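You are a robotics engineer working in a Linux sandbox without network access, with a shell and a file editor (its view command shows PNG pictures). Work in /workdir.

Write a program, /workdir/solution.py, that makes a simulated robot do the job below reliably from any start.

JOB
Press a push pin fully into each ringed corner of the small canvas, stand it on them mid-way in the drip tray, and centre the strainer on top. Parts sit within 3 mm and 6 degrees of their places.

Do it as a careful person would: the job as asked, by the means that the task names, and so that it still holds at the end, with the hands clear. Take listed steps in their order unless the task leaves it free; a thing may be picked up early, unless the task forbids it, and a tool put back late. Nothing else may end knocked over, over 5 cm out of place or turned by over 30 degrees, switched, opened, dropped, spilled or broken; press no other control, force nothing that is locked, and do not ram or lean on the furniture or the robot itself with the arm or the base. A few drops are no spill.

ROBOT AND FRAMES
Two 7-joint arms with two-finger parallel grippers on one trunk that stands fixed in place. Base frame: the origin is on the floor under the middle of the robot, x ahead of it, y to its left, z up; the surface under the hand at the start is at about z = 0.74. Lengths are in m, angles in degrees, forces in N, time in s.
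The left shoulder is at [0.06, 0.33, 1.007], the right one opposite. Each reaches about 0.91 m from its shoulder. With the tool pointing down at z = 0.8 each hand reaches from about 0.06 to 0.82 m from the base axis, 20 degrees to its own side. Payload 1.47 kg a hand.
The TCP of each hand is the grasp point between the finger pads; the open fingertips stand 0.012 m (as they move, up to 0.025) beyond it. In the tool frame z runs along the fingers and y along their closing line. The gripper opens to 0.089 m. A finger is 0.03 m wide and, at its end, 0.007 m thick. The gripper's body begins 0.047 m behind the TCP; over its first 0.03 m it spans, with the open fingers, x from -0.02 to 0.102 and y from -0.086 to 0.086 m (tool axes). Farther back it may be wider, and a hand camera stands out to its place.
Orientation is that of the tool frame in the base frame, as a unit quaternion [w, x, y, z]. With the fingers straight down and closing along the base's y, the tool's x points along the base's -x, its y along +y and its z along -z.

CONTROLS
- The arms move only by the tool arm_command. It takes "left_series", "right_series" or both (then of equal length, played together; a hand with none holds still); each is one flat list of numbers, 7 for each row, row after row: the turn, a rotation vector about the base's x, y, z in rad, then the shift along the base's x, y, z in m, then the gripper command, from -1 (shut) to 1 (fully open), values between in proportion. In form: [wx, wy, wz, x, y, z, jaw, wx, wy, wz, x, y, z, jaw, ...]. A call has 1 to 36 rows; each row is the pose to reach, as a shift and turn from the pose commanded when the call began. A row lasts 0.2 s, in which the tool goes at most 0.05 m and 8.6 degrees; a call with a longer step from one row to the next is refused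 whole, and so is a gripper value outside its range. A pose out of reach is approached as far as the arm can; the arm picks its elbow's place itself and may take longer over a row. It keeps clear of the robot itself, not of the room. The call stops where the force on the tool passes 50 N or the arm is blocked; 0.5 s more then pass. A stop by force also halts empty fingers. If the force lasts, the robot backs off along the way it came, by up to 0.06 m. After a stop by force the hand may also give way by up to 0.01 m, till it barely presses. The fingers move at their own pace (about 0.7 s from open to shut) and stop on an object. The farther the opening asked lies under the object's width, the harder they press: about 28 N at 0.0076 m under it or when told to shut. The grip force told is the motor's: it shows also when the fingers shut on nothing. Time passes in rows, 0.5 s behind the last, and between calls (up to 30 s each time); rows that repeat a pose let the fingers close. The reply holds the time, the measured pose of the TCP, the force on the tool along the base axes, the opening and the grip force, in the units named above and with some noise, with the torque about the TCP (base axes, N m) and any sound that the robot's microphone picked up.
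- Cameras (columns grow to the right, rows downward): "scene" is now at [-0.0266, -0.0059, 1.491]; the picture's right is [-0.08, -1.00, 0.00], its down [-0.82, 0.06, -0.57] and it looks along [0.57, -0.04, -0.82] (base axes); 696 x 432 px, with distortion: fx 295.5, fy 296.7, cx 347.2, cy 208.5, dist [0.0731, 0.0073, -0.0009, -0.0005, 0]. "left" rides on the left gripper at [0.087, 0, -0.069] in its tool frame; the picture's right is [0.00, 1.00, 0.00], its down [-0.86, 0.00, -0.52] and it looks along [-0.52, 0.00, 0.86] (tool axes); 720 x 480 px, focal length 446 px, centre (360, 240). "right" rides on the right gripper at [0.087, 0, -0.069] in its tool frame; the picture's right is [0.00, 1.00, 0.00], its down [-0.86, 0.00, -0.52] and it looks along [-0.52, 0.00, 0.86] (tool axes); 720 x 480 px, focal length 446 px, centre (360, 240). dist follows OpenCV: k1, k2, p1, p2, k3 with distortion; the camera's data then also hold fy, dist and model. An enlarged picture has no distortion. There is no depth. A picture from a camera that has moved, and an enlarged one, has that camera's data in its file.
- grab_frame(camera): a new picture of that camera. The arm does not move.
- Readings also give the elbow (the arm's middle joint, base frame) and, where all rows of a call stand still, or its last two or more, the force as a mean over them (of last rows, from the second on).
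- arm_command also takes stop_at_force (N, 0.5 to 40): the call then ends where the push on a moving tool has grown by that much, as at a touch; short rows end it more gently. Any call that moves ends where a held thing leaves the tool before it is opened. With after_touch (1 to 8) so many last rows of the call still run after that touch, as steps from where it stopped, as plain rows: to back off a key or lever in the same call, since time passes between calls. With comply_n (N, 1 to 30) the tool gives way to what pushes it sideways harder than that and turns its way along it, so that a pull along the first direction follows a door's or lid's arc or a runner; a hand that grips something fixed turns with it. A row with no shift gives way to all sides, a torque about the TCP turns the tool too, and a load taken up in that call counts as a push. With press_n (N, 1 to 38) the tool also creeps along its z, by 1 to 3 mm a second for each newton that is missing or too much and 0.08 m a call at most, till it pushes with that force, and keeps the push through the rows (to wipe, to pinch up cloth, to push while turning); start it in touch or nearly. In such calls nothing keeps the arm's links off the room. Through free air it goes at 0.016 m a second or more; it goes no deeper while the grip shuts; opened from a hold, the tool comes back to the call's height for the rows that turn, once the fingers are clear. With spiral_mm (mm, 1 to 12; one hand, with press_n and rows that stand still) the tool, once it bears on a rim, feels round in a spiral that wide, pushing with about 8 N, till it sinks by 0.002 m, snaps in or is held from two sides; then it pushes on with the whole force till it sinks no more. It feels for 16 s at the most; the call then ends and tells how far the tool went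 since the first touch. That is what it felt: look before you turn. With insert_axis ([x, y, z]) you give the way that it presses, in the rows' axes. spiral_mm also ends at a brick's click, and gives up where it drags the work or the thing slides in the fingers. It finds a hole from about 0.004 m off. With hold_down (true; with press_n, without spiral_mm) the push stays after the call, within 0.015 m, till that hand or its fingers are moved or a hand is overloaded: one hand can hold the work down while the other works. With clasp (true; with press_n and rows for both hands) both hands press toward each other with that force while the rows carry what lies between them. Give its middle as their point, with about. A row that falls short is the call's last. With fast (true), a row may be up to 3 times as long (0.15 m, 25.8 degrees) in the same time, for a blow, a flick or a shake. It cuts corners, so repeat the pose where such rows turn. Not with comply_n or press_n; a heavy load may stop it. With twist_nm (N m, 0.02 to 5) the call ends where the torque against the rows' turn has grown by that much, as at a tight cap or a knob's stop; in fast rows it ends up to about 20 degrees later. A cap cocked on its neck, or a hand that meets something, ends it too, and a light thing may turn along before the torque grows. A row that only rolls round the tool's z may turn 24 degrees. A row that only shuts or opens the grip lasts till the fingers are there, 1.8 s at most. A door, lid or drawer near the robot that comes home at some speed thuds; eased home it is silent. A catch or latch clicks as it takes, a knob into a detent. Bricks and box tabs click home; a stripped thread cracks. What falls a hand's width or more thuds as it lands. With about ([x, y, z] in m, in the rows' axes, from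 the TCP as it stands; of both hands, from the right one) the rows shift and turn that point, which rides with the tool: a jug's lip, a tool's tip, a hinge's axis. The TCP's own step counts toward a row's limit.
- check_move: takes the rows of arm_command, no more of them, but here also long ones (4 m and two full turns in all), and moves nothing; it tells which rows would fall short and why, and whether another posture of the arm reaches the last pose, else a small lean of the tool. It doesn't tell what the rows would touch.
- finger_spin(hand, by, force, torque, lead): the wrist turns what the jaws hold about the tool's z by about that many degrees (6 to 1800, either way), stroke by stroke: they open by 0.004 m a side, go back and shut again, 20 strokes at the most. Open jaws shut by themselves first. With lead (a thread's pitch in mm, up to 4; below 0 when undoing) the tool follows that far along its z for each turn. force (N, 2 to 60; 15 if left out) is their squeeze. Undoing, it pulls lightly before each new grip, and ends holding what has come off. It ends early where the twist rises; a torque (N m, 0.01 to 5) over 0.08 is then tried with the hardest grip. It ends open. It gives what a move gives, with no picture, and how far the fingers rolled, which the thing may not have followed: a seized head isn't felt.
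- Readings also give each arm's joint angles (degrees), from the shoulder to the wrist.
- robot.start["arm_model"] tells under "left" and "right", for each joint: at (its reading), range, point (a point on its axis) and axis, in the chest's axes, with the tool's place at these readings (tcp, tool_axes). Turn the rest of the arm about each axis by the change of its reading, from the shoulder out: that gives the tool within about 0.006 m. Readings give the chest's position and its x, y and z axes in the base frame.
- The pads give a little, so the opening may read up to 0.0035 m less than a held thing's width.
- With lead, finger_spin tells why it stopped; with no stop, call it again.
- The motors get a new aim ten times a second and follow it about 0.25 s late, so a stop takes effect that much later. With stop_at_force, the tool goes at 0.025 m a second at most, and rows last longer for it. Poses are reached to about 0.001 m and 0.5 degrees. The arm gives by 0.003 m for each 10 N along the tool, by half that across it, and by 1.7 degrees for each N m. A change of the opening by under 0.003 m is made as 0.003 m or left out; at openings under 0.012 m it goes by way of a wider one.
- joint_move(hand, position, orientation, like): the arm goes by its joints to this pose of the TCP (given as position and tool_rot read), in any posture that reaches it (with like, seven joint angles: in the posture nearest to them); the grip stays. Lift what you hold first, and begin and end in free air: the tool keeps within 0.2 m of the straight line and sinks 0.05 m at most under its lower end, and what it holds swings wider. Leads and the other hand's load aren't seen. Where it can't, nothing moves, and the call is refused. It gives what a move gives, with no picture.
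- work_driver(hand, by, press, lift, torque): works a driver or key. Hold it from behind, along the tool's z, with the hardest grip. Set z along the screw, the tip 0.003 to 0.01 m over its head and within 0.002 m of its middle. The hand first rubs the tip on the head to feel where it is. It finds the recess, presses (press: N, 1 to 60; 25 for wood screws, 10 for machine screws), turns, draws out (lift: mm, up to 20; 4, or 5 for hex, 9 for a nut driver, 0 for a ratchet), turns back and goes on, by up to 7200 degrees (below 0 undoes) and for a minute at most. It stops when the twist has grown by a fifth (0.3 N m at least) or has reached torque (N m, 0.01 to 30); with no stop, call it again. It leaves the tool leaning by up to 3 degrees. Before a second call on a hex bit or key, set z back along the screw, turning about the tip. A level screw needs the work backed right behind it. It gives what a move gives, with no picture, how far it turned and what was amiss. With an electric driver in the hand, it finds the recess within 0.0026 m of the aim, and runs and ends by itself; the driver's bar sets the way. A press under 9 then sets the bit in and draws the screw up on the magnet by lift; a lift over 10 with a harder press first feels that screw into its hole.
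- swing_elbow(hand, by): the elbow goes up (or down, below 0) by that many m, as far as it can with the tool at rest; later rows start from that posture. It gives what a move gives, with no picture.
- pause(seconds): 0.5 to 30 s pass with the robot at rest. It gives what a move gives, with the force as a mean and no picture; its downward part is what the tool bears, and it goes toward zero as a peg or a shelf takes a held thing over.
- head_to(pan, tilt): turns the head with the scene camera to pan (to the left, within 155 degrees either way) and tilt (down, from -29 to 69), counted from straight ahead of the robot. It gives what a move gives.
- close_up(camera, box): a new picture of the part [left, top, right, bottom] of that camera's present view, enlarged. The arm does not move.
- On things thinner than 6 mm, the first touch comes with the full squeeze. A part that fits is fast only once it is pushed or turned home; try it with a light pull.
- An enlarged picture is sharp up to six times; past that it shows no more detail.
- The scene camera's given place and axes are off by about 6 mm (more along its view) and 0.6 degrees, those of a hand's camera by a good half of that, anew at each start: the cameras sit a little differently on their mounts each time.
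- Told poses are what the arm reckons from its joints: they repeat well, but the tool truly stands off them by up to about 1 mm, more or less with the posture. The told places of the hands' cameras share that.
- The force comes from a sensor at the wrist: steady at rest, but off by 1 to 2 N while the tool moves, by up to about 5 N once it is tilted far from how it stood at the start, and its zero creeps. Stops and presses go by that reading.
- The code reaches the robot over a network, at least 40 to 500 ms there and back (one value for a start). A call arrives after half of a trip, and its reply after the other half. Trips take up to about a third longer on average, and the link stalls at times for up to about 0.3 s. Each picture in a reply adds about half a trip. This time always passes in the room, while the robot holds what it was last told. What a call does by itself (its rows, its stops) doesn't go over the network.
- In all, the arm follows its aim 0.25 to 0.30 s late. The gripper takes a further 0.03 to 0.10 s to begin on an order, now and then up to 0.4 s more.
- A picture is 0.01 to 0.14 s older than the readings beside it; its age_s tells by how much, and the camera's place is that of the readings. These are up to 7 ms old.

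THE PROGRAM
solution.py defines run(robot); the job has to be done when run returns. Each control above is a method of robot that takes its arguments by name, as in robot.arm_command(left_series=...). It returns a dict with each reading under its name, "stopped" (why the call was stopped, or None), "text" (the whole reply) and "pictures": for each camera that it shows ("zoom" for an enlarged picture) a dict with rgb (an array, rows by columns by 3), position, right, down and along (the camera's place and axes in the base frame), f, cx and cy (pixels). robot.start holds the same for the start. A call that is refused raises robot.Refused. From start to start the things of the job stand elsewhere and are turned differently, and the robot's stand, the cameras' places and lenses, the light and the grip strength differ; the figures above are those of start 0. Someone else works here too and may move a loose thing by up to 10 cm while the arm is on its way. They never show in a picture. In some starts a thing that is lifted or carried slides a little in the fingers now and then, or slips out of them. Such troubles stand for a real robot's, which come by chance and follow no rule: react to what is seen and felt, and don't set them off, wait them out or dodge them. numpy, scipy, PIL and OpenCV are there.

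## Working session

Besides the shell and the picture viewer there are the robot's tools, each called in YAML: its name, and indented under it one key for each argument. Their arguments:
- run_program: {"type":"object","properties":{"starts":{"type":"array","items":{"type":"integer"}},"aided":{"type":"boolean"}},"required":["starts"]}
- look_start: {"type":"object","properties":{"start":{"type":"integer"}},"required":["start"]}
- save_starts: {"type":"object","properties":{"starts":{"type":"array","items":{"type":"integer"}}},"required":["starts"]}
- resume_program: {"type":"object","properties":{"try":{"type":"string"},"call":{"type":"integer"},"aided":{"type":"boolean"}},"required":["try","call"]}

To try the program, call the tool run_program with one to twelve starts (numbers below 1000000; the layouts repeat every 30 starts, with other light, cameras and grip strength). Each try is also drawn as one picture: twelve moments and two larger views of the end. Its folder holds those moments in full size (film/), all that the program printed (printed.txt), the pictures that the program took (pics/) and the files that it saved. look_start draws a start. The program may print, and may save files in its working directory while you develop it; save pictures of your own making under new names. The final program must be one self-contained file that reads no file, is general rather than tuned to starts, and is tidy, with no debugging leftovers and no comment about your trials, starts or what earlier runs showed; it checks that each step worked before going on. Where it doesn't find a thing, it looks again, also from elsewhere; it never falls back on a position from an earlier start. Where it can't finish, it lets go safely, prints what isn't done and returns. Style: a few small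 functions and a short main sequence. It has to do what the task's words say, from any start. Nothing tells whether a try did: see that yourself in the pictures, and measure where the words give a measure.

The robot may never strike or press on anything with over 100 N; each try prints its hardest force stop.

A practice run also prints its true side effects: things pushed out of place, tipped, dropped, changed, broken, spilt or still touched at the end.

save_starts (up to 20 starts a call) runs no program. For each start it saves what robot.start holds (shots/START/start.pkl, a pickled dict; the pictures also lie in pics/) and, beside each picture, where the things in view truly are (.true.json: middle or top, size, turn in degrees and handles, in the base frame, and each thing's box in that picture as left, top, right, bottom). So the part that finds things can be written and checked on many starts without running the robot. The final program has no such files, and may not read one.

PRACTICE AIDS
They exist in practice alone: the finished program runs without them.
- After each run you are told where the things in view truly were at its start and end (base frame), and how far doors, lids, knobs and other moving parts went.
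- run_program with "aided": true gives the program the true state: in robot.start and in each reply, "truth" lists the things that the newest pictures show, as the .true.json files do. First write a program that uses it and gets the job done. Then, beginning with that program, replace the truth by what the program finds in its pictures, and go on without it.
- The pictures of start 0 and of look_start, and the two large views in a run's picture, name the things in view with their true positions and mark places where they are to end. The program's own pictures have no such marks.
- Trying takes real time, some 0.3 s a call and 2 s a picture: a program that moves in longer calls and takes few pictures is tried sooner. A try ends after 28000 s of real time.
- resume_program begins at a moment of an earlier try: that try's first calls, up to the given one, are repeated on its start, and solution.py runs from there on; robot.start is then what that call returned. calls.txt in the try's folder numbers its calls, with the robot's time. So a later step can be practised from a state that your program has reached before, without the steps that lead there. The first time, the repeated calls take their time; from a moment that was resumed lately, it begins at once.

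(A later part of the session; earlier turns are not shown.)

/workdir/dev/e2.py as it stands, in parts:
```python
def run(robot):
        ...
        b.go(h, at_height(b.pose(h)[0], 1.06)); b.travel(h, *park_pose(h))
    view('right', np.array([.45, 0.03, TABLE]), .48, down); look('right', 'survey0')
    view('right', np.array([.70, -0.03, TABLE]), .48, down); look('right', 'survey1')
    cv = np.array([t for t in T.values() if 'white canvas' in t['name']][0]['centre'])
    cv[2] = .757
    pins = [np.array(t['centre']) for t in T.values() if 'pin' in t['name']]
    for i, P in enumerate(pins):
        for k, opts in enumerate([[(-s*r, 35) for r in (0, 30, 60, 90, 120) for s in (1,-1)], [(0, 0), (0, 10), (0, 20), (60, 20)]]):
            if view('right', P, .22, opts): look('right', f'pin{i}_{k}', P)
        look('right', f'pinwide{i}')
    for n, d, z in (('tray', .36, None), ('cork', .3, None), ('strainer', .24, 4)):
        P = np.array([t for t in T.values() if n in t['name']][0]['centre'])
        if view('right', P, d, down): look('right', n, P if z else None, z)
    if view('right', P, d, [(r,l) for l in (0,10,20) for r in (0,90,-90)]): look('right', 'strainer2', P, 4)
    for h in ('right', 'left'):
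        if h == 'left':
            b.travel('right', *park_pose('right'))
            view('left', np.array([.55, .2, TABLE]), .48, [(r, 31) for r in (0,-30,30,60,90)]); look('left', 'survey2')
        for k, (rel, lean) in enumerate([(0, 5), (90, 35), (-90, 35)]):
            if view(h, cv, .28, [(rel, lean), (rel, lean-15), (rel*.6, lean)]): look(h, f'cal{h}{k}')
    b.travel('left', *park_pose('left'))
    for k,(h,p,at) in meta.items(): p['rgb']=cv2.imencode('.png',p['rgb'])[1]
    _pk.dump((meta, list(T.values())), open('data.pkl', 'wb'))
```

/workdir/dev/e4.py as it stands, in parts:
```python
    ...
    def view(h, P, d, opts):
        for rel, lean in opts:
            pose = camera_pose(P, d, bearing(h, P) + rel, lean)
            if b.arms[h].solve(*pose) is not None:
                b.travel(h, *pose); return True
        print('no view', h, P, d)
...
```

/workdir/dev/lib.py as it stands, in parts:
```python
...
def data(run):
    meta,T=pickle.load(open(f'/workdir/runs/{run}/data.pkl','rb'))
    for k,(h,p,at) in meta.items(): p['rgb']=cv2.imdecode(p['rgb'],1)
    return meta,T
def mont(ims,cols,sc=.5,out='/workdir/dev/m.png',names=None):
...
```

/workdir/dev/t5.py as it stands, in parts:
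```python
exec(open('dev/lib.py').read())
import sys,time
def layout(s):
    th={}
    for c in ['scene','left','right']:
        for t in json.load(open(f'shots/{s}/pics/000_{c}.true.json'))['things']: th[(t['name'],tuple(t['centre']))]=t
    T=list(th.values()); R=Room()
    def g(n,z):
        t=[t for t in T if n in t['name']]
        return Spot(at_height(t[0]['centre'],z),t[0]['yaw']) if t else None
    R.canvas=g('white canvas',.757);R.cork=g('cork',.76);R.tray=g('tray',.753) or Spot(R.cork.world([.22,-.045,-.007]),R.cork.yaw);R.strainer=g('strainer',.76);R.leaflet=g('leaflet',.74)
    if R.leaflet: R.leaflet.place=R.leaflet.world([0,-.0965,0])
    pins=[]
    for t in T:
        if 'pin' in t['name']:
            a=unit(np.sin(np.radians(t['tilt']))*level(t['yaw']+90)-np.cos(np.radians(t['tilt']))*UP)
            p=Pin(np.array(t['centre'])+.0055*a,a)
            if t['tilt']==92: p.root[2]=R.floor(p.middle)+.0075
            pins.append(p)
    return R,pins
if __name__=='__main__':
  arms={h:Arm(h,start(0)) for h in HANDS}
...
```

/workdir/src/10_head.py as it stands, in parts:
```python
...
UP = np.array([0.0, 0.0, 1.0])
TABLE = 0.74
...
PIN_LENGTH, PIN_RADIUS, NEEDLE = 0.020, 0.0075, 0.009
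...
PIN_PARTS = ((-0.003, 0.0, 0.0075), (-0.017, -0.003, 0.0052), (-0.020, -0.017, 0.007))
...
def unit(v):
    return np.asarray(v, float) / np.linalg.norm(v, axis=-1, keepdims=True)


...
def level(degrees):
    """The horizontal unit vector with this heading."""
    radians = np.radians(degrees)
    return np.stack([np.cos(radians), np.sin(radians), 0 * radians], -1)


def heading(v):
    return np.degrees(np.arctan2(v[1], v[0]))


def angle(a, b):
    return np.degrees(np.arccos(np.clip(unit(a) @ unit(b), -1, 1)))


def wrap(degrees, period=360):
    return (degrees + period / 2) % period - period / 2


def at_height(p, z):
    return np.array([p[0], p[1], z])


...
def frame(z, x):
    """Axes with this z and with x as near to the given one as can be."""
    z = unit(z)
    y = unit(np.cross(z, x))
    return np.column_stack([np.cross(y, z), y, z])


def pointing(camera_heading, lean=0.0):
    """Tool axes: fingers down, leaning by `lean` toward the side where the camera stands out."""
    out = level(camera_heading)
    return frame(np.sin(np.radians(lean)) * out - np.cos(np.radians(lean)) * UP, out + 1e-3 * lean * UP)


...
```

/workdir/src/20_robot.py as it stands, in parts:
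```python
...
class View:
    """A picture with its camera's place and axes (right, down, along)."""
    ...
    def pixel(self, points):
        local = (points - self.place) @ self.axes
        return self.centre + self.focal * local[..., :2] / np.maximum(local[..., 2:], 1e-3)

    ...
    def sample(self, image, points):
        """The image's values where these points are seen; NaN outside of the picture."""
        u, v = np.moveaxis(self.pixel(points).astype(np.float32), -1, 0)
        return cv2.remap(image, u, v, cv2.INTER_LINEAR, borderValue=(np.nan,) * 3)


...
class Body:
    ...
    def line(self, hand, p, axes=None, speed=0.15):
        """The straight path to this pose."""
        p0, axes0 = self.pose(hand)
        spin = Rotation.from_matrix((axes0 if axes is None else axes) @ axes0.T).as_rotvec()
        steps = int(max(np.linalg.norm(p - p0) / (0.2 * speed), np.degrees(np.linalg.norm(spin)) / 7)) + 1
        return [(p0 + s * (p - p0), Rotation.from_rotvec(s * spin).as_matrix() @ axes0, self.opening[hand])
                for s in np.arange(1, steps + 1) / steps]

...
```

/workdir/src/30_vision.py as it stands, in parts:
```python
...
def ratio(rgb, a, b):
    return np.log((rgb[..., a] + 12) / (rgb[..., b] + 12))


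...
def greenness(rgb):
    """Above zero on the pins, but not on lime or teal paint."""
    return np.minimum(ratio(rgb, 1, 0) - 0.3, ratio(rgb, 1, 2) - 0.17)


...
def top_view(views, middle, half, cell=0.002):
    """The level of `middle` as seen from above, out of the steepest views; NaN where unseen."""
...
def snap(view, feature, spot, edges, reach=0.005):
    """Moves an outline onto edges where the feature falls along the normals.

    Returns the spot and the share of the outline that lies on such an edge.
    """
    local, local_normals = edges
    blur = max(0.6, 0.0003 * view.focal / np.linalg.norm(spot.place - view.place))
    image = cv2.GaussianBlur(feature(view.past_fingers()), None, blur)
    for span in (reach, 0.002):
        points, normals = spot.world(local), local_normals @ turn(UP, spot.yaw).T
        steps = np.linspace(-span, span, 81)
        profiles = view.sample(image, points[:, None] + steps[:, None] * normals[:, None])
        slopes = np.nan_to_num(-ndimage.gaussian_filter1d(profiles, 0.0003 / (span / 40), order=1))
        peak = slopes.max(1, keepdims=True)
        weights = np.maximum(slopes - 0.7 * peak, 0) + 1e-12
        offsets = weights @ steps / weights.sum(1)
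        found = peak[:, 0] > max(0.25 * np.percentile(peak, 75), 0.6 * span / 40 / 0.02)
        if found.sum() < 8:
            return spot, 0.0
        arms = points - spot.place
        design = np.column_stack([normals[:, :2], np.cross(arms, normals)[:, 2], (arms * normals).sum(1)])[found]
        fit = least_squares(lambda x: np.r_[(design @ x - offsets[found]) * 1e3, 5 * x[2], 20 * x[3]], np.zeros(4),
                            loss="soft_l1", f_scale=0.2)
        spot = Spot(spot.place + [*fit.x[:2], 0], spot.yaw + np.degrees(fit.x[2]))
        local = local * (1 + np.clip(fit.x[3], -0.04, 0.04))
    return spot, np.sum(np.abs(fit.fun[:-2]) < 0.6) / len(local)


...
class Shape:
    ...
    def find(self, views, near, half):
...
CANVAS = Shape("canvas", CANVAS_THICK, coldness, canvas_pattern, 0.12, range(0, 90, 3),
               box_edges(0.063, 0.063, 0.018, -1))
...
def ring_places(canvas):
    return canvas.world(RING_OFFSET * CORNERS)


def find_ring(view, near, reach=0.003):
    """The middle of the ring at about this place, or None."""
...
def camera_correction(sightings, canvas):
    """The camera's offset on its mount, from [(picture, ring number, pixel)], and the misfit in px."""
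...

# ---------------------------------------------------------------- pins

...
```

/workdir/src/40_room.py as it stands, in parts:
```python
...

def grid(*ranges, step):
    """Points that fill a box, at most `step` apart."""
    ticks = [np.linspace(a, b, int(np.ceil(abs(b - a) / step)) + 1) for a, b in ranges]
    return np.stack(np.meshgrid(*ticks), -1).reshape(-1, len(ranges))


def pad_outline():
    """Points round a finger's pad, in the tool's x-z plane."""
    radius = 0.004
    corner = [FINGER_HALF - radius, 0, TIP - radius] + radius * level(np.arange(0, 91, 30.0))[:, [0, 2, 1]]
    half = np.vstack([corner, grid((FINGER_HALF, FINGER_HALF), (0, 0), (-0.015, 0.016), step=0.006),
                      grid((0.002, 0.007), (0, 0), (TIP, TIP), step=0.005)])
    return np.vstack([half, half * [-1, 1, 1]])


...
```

```bash
cd /workdir; python3 - <<'EOF'
p='/workdir/src/30_vision.py'; s=open(p).read()
i=s.index("# ---------------------------------------------------------------- pins")
open(p,'w').write(s[:i].rstrip()+"\n")
s=open(p).read()
s=s.replace("np.r_[(design @ x - offsets[found]) * 1e3, 5 * x[2], 20 * x[3]], np.zeros(4),\n                            loss=\"soft_l1\", f_scale=0.2)",
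 "np.r_[(design @ x - offsets[found]) * 1e3, x * [20, 20, 5, 20]], np.zeros(4),\n                            loss=\"soft_l1\", f_scale=0.2)")
s=s.replace("np.abs(fit.fun[:-2]) < 0.6","np.abs(fit.fun[:-4]) < 0.6")
open(p,'w').write(s)
EOF
cat > src/35_pinvision.py <<'EOF'


# ---------------------------------------------------------------- seeing pins

@dataclass(eq=False)
class Pin:
    """A pin's pose: the root of its needle and the way that the needle points."""
    root: np.ndarray
    axis: np.ndarray

    @classmethod
    def around(cls, middle, axis):
        return cls(middle + axis * PIN_LENGTH / 2, axis)

    @property
    def middle(self):
        return self.at(-PIN_LENGTH / 2)

    def at(self, along):
        return self.root + along * self.axis

    def in_tool(self, place, axes):
        return Pin((self.root - place) @ axes, self.axis @ axes)

    def in_world(self, place, axes):
        return Pin(place + axes @ self.root, axes @ self.axis)

    def rims(self, count=32):
        """For each of the pin's parts, points on its two rims."""
        circle = level(np.arange(count) * 360 / count) @ square_to(self.axis).T
        return [np.vstack([self.at(a) + radius * circle, self.at(b) + radius * circle])
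                for a, b, radius in PIN_PARTS]


def green_places(views, middle, half):
    """The middles of the pin-sized green patches on the table."""
    picture, points = top_view(views, at_height(middle, TABLE + 0.01), half, 0.001)
    density = cv2.GaussianBlur((greenness(picture) > 0).astype(np.float32), None, 5.0)
    places = []
    for row, column in np.argwhere((density == ndimage.maximum_filter(density, 13)) & (density > 0.25)):
        if all(np.linalg.norm(points[row, column] - place) > 0.012 for place in places):
            places.append(points[row, column])
    return places


class Silhouette:
    """What is green in a view near a place: its outline, and each pixel's depth inside it in mm."""

    def __init__(self, view, near, reach=0.021):
        self.view = view
        self.scale = view.focal / np.linalg.norm(near - view.place) / 1e3
        rgb = cv2.GaussianBlur(view.rgb, None, 1.2)
        core = cv2.morphologyEx((greenness(rgb) > 0).astype(np.uint8), cv2.MORPH_OPEN, np.ones((3, 3)))
        tint = 0.68 * ratio(rgb, 1, 0) + 0.32 * ratio(rgb, 1, 2)
        gap = self.distances(1 - core)
        around = np.r_[tint[(gap > 2.5) & (gap < 6)], 0]
        green = ((gap < 2.2) & (tint > np.median(around) + 0.085) | (core > 0)).astype(np.uint8)
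        green = cv2.morphologyEx(green, cv2.MORPH_OPEN, np.ones((3, 3)))
        green = cv2.morphologyEx(green, cv2.MORPH_CLOSE, np.ones((7, 7)))
        lines = [line for line in cv2.findContours(green, cv2.RETR_EXTERNAL, cv2.CHAIN_APPROX_NONE)[0]
                 if cv2.contourArea(line) > 12 * self.scale ** 2]
        green = cv2.drawContours(0 * green, lines, -1, 1, cv2.FILLED)
        self.depth = self.distances(green) - self.distances(1 - green)
        pixels = np.vstack([line[:, 0] for line in lines] + [np.zeros((0, 2), int)])
        pixels = pixels[(pixels > 1).all(1) & (pixels < np.array(green.shape[::-1]) - 2).all(1)]
        pixels = pixels[np.linalg.norm(pixels - view.pixel(near), axis=1) < 1e3 * reach * self.scale]
        self.stride = max(1, round(0.5 * self.scale))
        self.outline = pixels[::self.stride].astype(float)

    def distances(self, mask):
        return np.minimum(cv2.distanceTransform(mask, cv2.DIST_L2, 3) / self.scale, 50)

    def depth_at(self, points):
        pixels = np.clip(np.rint(self.view.pixel(points)).astype(int), 0, np.array(self.depth.shape[::-1]) - 1)
        return self.depth[pixels[..., 1], pixels[..., 0]]

    def misfit(self, pin):
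        """How far the outline's pixels lie outside of this pin's silhouette, in mm."""
        gaps = []
        for rims in pin.rims():
            hull = self.view.pixel(rims)
            hull = hull[cv2.convexHull(hull.astype(np.float32), returnPoints=False)[:, 0]]
            normals = unit((np.roll(hull, -1, 0) - hull) @ [[0, -1], [1, 0]])
            gaps.append((self.outline @ normals.T - (hull * normals).sum(1)).max(1))
        return np.min(gaps, 0) / self.scale

    def support(self, pin):
        """About the share of the pin's contour that the outline follows."""
        hull = cv2.convexHull(self.view.pixel(np.vstack(pin.rims())).astype(np.float32))
        return np.exp(-(self.misfit(pin) / 0.4) ** 2).sum() * self.stride / cv2.arcLength(hull, True)


def support(silhouettes, pin):
    return np.mean([silhouette.support(pin) for silhouette in silhouettes])


def refine_pin(silhouettes, pin, shifts=np.eye(3), spins=None, tolerances=(0.8, 0.2)):
    """Shifts and turns a pin, in the given directions only, till it fits the silhouettes."""
    spins = square_to(pin.axis).T[:2] if spins is None else spins

    def moved(x):
        axis = Rotation.from_rotvec(x[len(shifts):] @ spins / 10).apply(pin.axis)
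        return Pin.around(pin.middle + x[:len(shifts)] @ shifts / 1e3, axis)

    def misfit(x):
        return np.concatenate([silhouette.misfit(moved(x - 10)) for silhouette in silhouettes] + [(x - 10) / 20])

    x = np.full(len(shifts) + len(spins), 10.0)
    for tolerance in tolerances:
        x = least_squares(misfit, x, loss="cauchy", f_scale=tolerance, diff_step=1e-3, max_nfev=20, ftol=1e-3).x
    return moved(x - 10)


def needle_evidence(view, pin):
    """Above zero if the picture shows a needle where this pose has one, below zero if it shows none."""
    sight = unit(view.place - pin.root)
    side = unit(np.cross(pin.axis, sight) + 1e-9)
    along = np.linspace(0.002, NEEDLE - 0.001, 12)
    if pin.axis @ sight < 0:
        along = along[along * np.tan(np.radians(angle(pin.axis, -sight))) > 0.0085]
    if len(along) == 0:
        return 0.0
    across = np.array([-0.0021, -0.0004, 0.0, 0.0004, 0.0021])
    colours = np.log(view.sample(view.rgb, pin.at(along[:, None, None]) + across[:, None] * side) + 12)
    tones = np.dstack([colours[..., 0] - colours[..., 2], colours[..., 0] - colours[..., 1], colours[..., 1] / 3])
    contrast = np.linalg.norm(tones[:, 1:4, None] - tones[:, None, ::4], axis=-1).min(2).max(1)
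    return np.nansum(np.clip(contrast / 0.08 - 1, -1, 1)) / 12


def pin_guesses(silhouettes, middles):
    """The few most unlike poses, with one of these middles, that lie wholly on green."""
    axes = [unit(level(yaw) + rise * UP) for rise, step in ((0, 12), (0.35, 18), (0.8, 24), (2, 36))
            for yaw in range(0, 360 if rise else 180, step)] + [UP]
    shapes = np.array([np.vstack(Pin.around(np.zeros(3), axis).rims(8)[::2]) for axis in axes])
    spill = sum(np.clip(-silhouette.depth_at(middles[:, None, None] + shapes), 0, 3).mean(2)
                for silhouette in silhouettes)
    guesses = []
    for flat in np.argsort(spill, axis=None)[:300]:
        guess = Pin.around(middles[flat // len(axes)], axes[flat % len(axes)])
        if len(guesses) < 5 and all(np.linalg.norm(guess.middle - known.middle) > 0.006
                                    or abs(guess.axis @ known.axis) < 0.87 for known in guesses):
            guesses.append(guess)
    return guesses


def find_pins(views, near):
    """The pins around this place, out of two views from different sides."""
    silhouettes = [Silhouette(view, near, 0.045) for view in views]
    middles = at_height(near, TABLE) + grid((-0.03, 0.03), (-0.03, 0.03), (0.007, 0.037), step=0.002)
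    middles = middles[np.min([silhouette.depth_at(middles) for silhouette in silhouettes], 0) > 3.6]
    pins = []
    while len(middles) and len(pins) < 4:
        guesses = pin_guesses(silhouettes, middles[::len(middles) // 400 + 1])
        best = max((refine_pin(silhouettes, guess) for guess in guesses), key=lambda pin: support(silhouettes, pin))
        ends = [refine_pin(silhouettes, Pin.around(best.middle, sign * best.axis), tolerances=[0.2]) for sign in (1, -1)]
        best = max(ends, key=lambda pin: support(silhouettes, pin)
                   + 0.15 * np.mean([needle_evidence(view, pin) for view in views]))
        if min(silhouette.support(best) for silhouette in silhouettes) < 0.25 or support(silhouettes, best) < 0.35:
            break
        pins.append(best)
        middles = middles[np.linalg.norm(middles - best.middle, axis=1) > 0.0135]
    return pins
EOF
python3 - <<'EOF'
p='/workdir/src/10_head.py'; s=open(p).read()
s=s.replace('''def pointing(''','''def square_to(z):
    """Any axes with this z."""
    return frame(z, level(0) if abs(z[2]) > 0.95 else UP)


def grid(*ranges, step):
    """Points that fill a box, at most `step` apart."""
    ticks = [np.linspace(a, b, int(np.ceil(abs(b - a) / step - 1e-6)) + 1) for a, b in ranges]
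    return np.stack(np.meshgrid(*ticks), -1).reshape(-1, len(ranges))


def pointing(''')
open(p,'w').write(s)
p='/workdir/src/40_room.py'; s=open(p).read()
i=s.index("def grid"); j=s.index("def pad_outline")
open(p,'w').write(s[:i]+s[j:])
EOF
cat > dev/t3.py <<'EOF'
exec(open('dev/lib.py').read())
import sys,time
def tr(T,n): return [t for t in T if n in t['name']]
ims=[]
def draw(v,pins,near):
    s=Silhouette(v,near,.045); im=np.ascontiguousarray(np.clip(v.rgb*1.3,0,255).astype(np.uint8))
    for q in s.outline: cv2.circle(im,tuple(int(x) for x in q),2,(255,0,0),-1)
    for p in pins:
        for r in p.rims(): cv2.polylines(im,[cv2.convexHull(v.pixel(r).astype(np.int32))],True,(255,255,0),1)
        cv2.line(im,tuple(v.pixel(p.root).astype(int).tolist()),tuple(v.pixel(p.at(.009)).astype(int).tolist()),(0,255,255),1)
    return im
if __name__=='__main__':
  for run in sys.argv[1:]:
    m,T=data(run); print('=====',run)
    corr={}
    cv=tr(T,'white canvas')[0]
    for h in ['right']:
        S=[]
        for k in range(3):
            if f'cal{h}{k}' not in m: continue
            p=m[f'cal{h}{k}'][1]; v=View(p); c=CANVAS.find([v],np.array(cv['centre']),.05)
            if k==0: c0=c
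            c.yaw=c0.yaw+wrap(c.yaw-c0.yaw,90)
            for i,r in enumerate(ring_places(c)):
                r=find_ring(v,r)
                if r is not None: S.append((p,i,v.pixel(r)))
        corr[h],e=camera_correction(S,c0)
    for i in range(4):
        t0=time.time(); at=m[f'pin{i}_0'][2]
        vv=[View(m[f'pin{i}_{k}'][1],corr['right']) for k in (0,1)]
        pins=find_pins(vv,at+[.002,-.002,0]); print(i,len(pins),round(time.time()-t0,1))
        ims+= [draw(v,pins,at) for v in vv]
        for pin in pins:
            t=min(tr(T,'pin'),key=lambda t:np.linalg.norm(t['centre']-pin.middle))
            print('  pin',((pin.at(-.0055)-t['centre'])*1e3).round(1),'tilt',round(angle(pin.axis,-UP),1),t['tilt'],'head',round(wrap(heading(pin.axis)-t['yaw']-90),1),'sup',[round(Silhouette(v,at,.045).support(pin),2) for v in vv],'ndl',[round(float(needle_evidence(v,q)),1) for q in (pin,Pin(pin.at(-.02),-pin.axis)) for v in vv])
  mont(ims[-24:],6,.33)
EOF
python3 dev/t3.py 010_start0 010_start17 010_start19 010_start23
```

```text
===== 010_start0
0 4 1.5
  pin [-1.1  0.4  1.1] tilt 92.0 92 head 0.6 sup [np.float64(0.9), np.float64(0.86)] ndl [1.0, 0.8, -0.2, -0.2]
  pin [-1.1  0.4  1.1] tilt 92.0 92 head 0.6 sup [np.float64(0.9), np.float64(0.86)] ndl [1.0, 0.8, -0.2, -0.2]
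  pin [-1.1  0.4  1.1] tilt 92.0 92 head 0.6 sup [np.float64(0.9), np.float64(0.86)] ndl [1.0, 0.8, -0.2, -0.2]
  pin [-1.1  0.4  1.1] tilt 92.0 92 head 0.6 sup [np.float64(0.9), np.float64(0.86)] ndl [1.0, 0.8, -0.2, -0.2]
1 1 0.4
  pin [-0.8 -0.4  1. ] tilt 92.2 92 head 1.0 sup [np.float64(0.75), np.float64(0.79)] ndl [1.0, 1.0, -0.9, -0.8]
2 4 1.5
  pin [-1.1  0.2  2.4] tilt 91.9 92 head 1.4 sup [np.float64(0.84), np.float64(1.02)] ndl [1.0, 1.0, -0.9, -0.6]
  pin [-1.1  0.2  2.4] tilt 91.9 92 head 1.4 sup [np.float64(0.84), np.float64(1.02)] ndl [1.0, 1.0, -0.9, -0.6]
  pin [-1.1  0.2  2.4] tilt 91.9 92 head 1.4 sup [np.float64(0.84), np.float64(1.02)] ndl [1.0, 1.0, -0.9, -0.6]
  pin [-1.1  0.2  2.4] tilt 91.9 92 head 1.4 sup [np.float64(0.84), np.float64(1.02)] ndl [1.0, 1.0, -0.9, -0.6]
3 1 0.3
  pin [-1.1  0.   0.7] tilt 91.2 92 head 1.0 sup [np.float64(0.74), np.float64(0.98)] ndl [1.0, 1.0, -0.6, -0.8]
===== 010_start17
0 1 0.4
  pin [0.8 0.1 0.4] tilt 91.0 92 head 1.4 sup [np.float64(0.76), np.float64(0.92)] ndl [1.0, 1.0, -0.8, -0.8]
1 1 0.3
  pin [ 0.5 -0.1  0.7] tilt 91.6 92 head 0.7 sup [np.float64(1.0), np.float64(0.8)] ndl [1.0, 1.0, -0.8, -0.8]
2 1 0.4
  pin [ 1.1 -0.1  0.6] tilt 58.0 59 head -9.2 sup [np.float64(0.87), np.float64(0.77)] ndl [0.2, 1.0, -0.2, -0.8]
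3 4 1.7
  pin [ 1.  -0.   0.4] tilt 179.6 180 head 40.4 sup [np.float64(0.81), np.float64(0.89)] ndl [1.0, 1.0, 0.0, 0.0]
  pin [ 1.  -0.   0.4] tilt 179.6 180 head 40.6 sup [np.float64(0.81), np.float64(0.89)] ndl [1.0, 1.0, 0.0, 0.0]
  pin [ 1.  -0.   0.4] tilt 179.6 180 head 40.6 sup [np.float64(0.81), np.float64(0.89)] ndl [1.0, 1.0, 0.0, 0.0]
  pin [ 1.  -0.   0.4] tilt 179.6 180 head 40.6 sup [np.float64(0.81), np.float64(0.89)] ndl [1.0, 1.0, 0.0, 0.0]
===== 010_start19
0 1 0.5
  pin [0.2 0.2 0.9] tilt 91.5 92 head 1.3 sup [np.float64(0.79), np.float64(0.99)] ndl [1.0, 1.0, -0.9, -0.7]
1 1 0.4
  pin [-0.  -0.6  0.4] tilt 91.7 92 head 0.9 sup [np.float64(0.92), np.float64(0.4)] ndl [1.0, 0.8, -0.3, 0.2]
2 4 1.6
  pin [0.3 0.3 0.5] tilt 6.5 4 head -5.1 sup [np.float64(0.67), np.float64(0.78)] ndl [0.0, 0.0, -0.7, -0.3]
  pin [0.3 0.3 0.5] tilt 6.5 4 head -5.1 sup [np.float64(0.67), np.float64(0.78)] ndl [0.0, 0.0, -0.7, -0.3]
  pin [0.3 0.3 0.5] tilt 6.5 4 head -5.1 sup [np.float64(0.67), np.float64(0.78)] ndl [0.0, 0.0, -0.7, -0.3]
  pin [0.3 0.3 0.5] tilt 6.5 4 head -5.1 sup [np.float64(0.67), np.float64(0.78)] ndl [0.0, 0.0, -0.7, -0.3]
3 4 1.5
  pin [ 0.3 -0.7  0.6] tilt 90.8 92 head 1.4 sup [np.float64(0.66), np.float64(0.78)] ndl [1.0, 0.8, -0.6, -0.5]
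  pin [ 0.3 -0.7  0.6] tilt 90.8 92 head 1.4 sup [np.float64(0.67), np.float64(0.78)] ndl [1.0, 0.8, -0.6, -0.5]
  pin [ 0.3 -0.7  0.6] tilt 90.8 92 head 1.4 sup [np.float64(0.67), np.float64(0.78)] ndl [1.0, 0.8, -0.6, -0.5]
  pin [ 0.3 -0.7  0.6] tilt 90.8 92 head 1.4 sup [np.float64(0.67), np.float64(0.78)] ndl [1.0, 0.8, -0.6, -0.5]
===== 010_start23
0 4 1.6
  pin [ 0.4 -0.1  0. ] tilt 88.3 92 head 1.2 sup [np.float64(0.91), np.float64(0.49)] ndl [1.0, 1.0, -0.2, 0.4]
  pin [0.4 0.3 0.9] tilt 92.3 92 head 1.7 sup [np.float64(0.58), np.float64(0.74)] ndl [1.0, 1.0, -0.2, 0.4]
  pin [0.4 0.3 0.9] tilt 92.3 92 head 1.7 sup [np.float64(0.58), np.float64(0.74)] ndl [1.0, 1.0, -0.2, 0.4]
  pin [0.4 0.3 0.9] tilt 92.3 92 head 1.7 sup [np.float64(0.58), np.float64(0.74)] ndl [1.0, 1.0, -0.2, 0.4]
1 4 1.7
  pin [0.2 0.2 0.6] tilt 92.2 92 head 1.7 sup [np.float64(0.75), np.float64(0.85)] ndl [1.0, 1.0, -0.5, -0.3]
  pin [0.2 0.2 0.6] tilt 92.2 92 head 1.7 sup [np.float64(0.75), np.float64(0.85)] ndl [1.0, 1.0, -0.5, -0.3]
  pin [0.2 0.2 0.6] tilt 92.2 92 head 1.7 sup [np.float64(0.75), np.float64(0.85)] ndl [1.0, 1.0, -0.5, -0.3]
  pin [0.2 0.2 0.6] tilt 92.2 92 head 1.7 sup [np.float64(0.75), np.float64(0.85)] ndl [1.0, 1.0, -0.5, -0.3]
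2 1 1.3
  pin [0.9 0.1 1.9] tilt 94.8 92 head 0.6 sup [np.float64(0.84), np.float64(0.34)] ndl [1.0, 1.0, -0.7, -0.3]
3 1 0.5
  pin [0.6 0.1 0.3] tilt 91.5 92 head 1.7 sup [np.float64(0.9), np.float64(0.42)] ndl [1.0, 0.9, -0.7, -0.7]
```

```bash
cd /workdir; python3 - <<'EOF'
p='/workdir/src/35_pinvision.py'; s=open(p).read()
s=s.replace('''        pins.append(best)
        middles = middles[np.linalg.norm(middles - best.middle, axis=1) > 0.0135]
''','''        pins.append(best)
        middles = middles[np.linalg.norm(middles - best.middle, axis=1) > 0.0135]
        for silhouette in silhouettes:
            silhouette.outline = silhouette.outline[silhouette.misfit(best) > 0.6]
''')
open(p,'w').write(s)
EOF
sed -i 's/mont(ims\[-24:\],6,.33)/mont(ims[-16:],4,.45)/; s/round(Silhouette(v,at,.045).support(pin),2)/round(float(Silhouette(v,at,.045).support(pin)),2)/' dev/t3.py; python3 dev/t3.py 010_start19 010_start23 | grep -v "  pin"
```

```text
===== 010_start19
0 1 0.6
1 1 0.5
2 1 0.9
3 1 0.4
===== 010_start23
0 1 0.7
1 1 0.4
2 1 0.8
3 1 0.5
```

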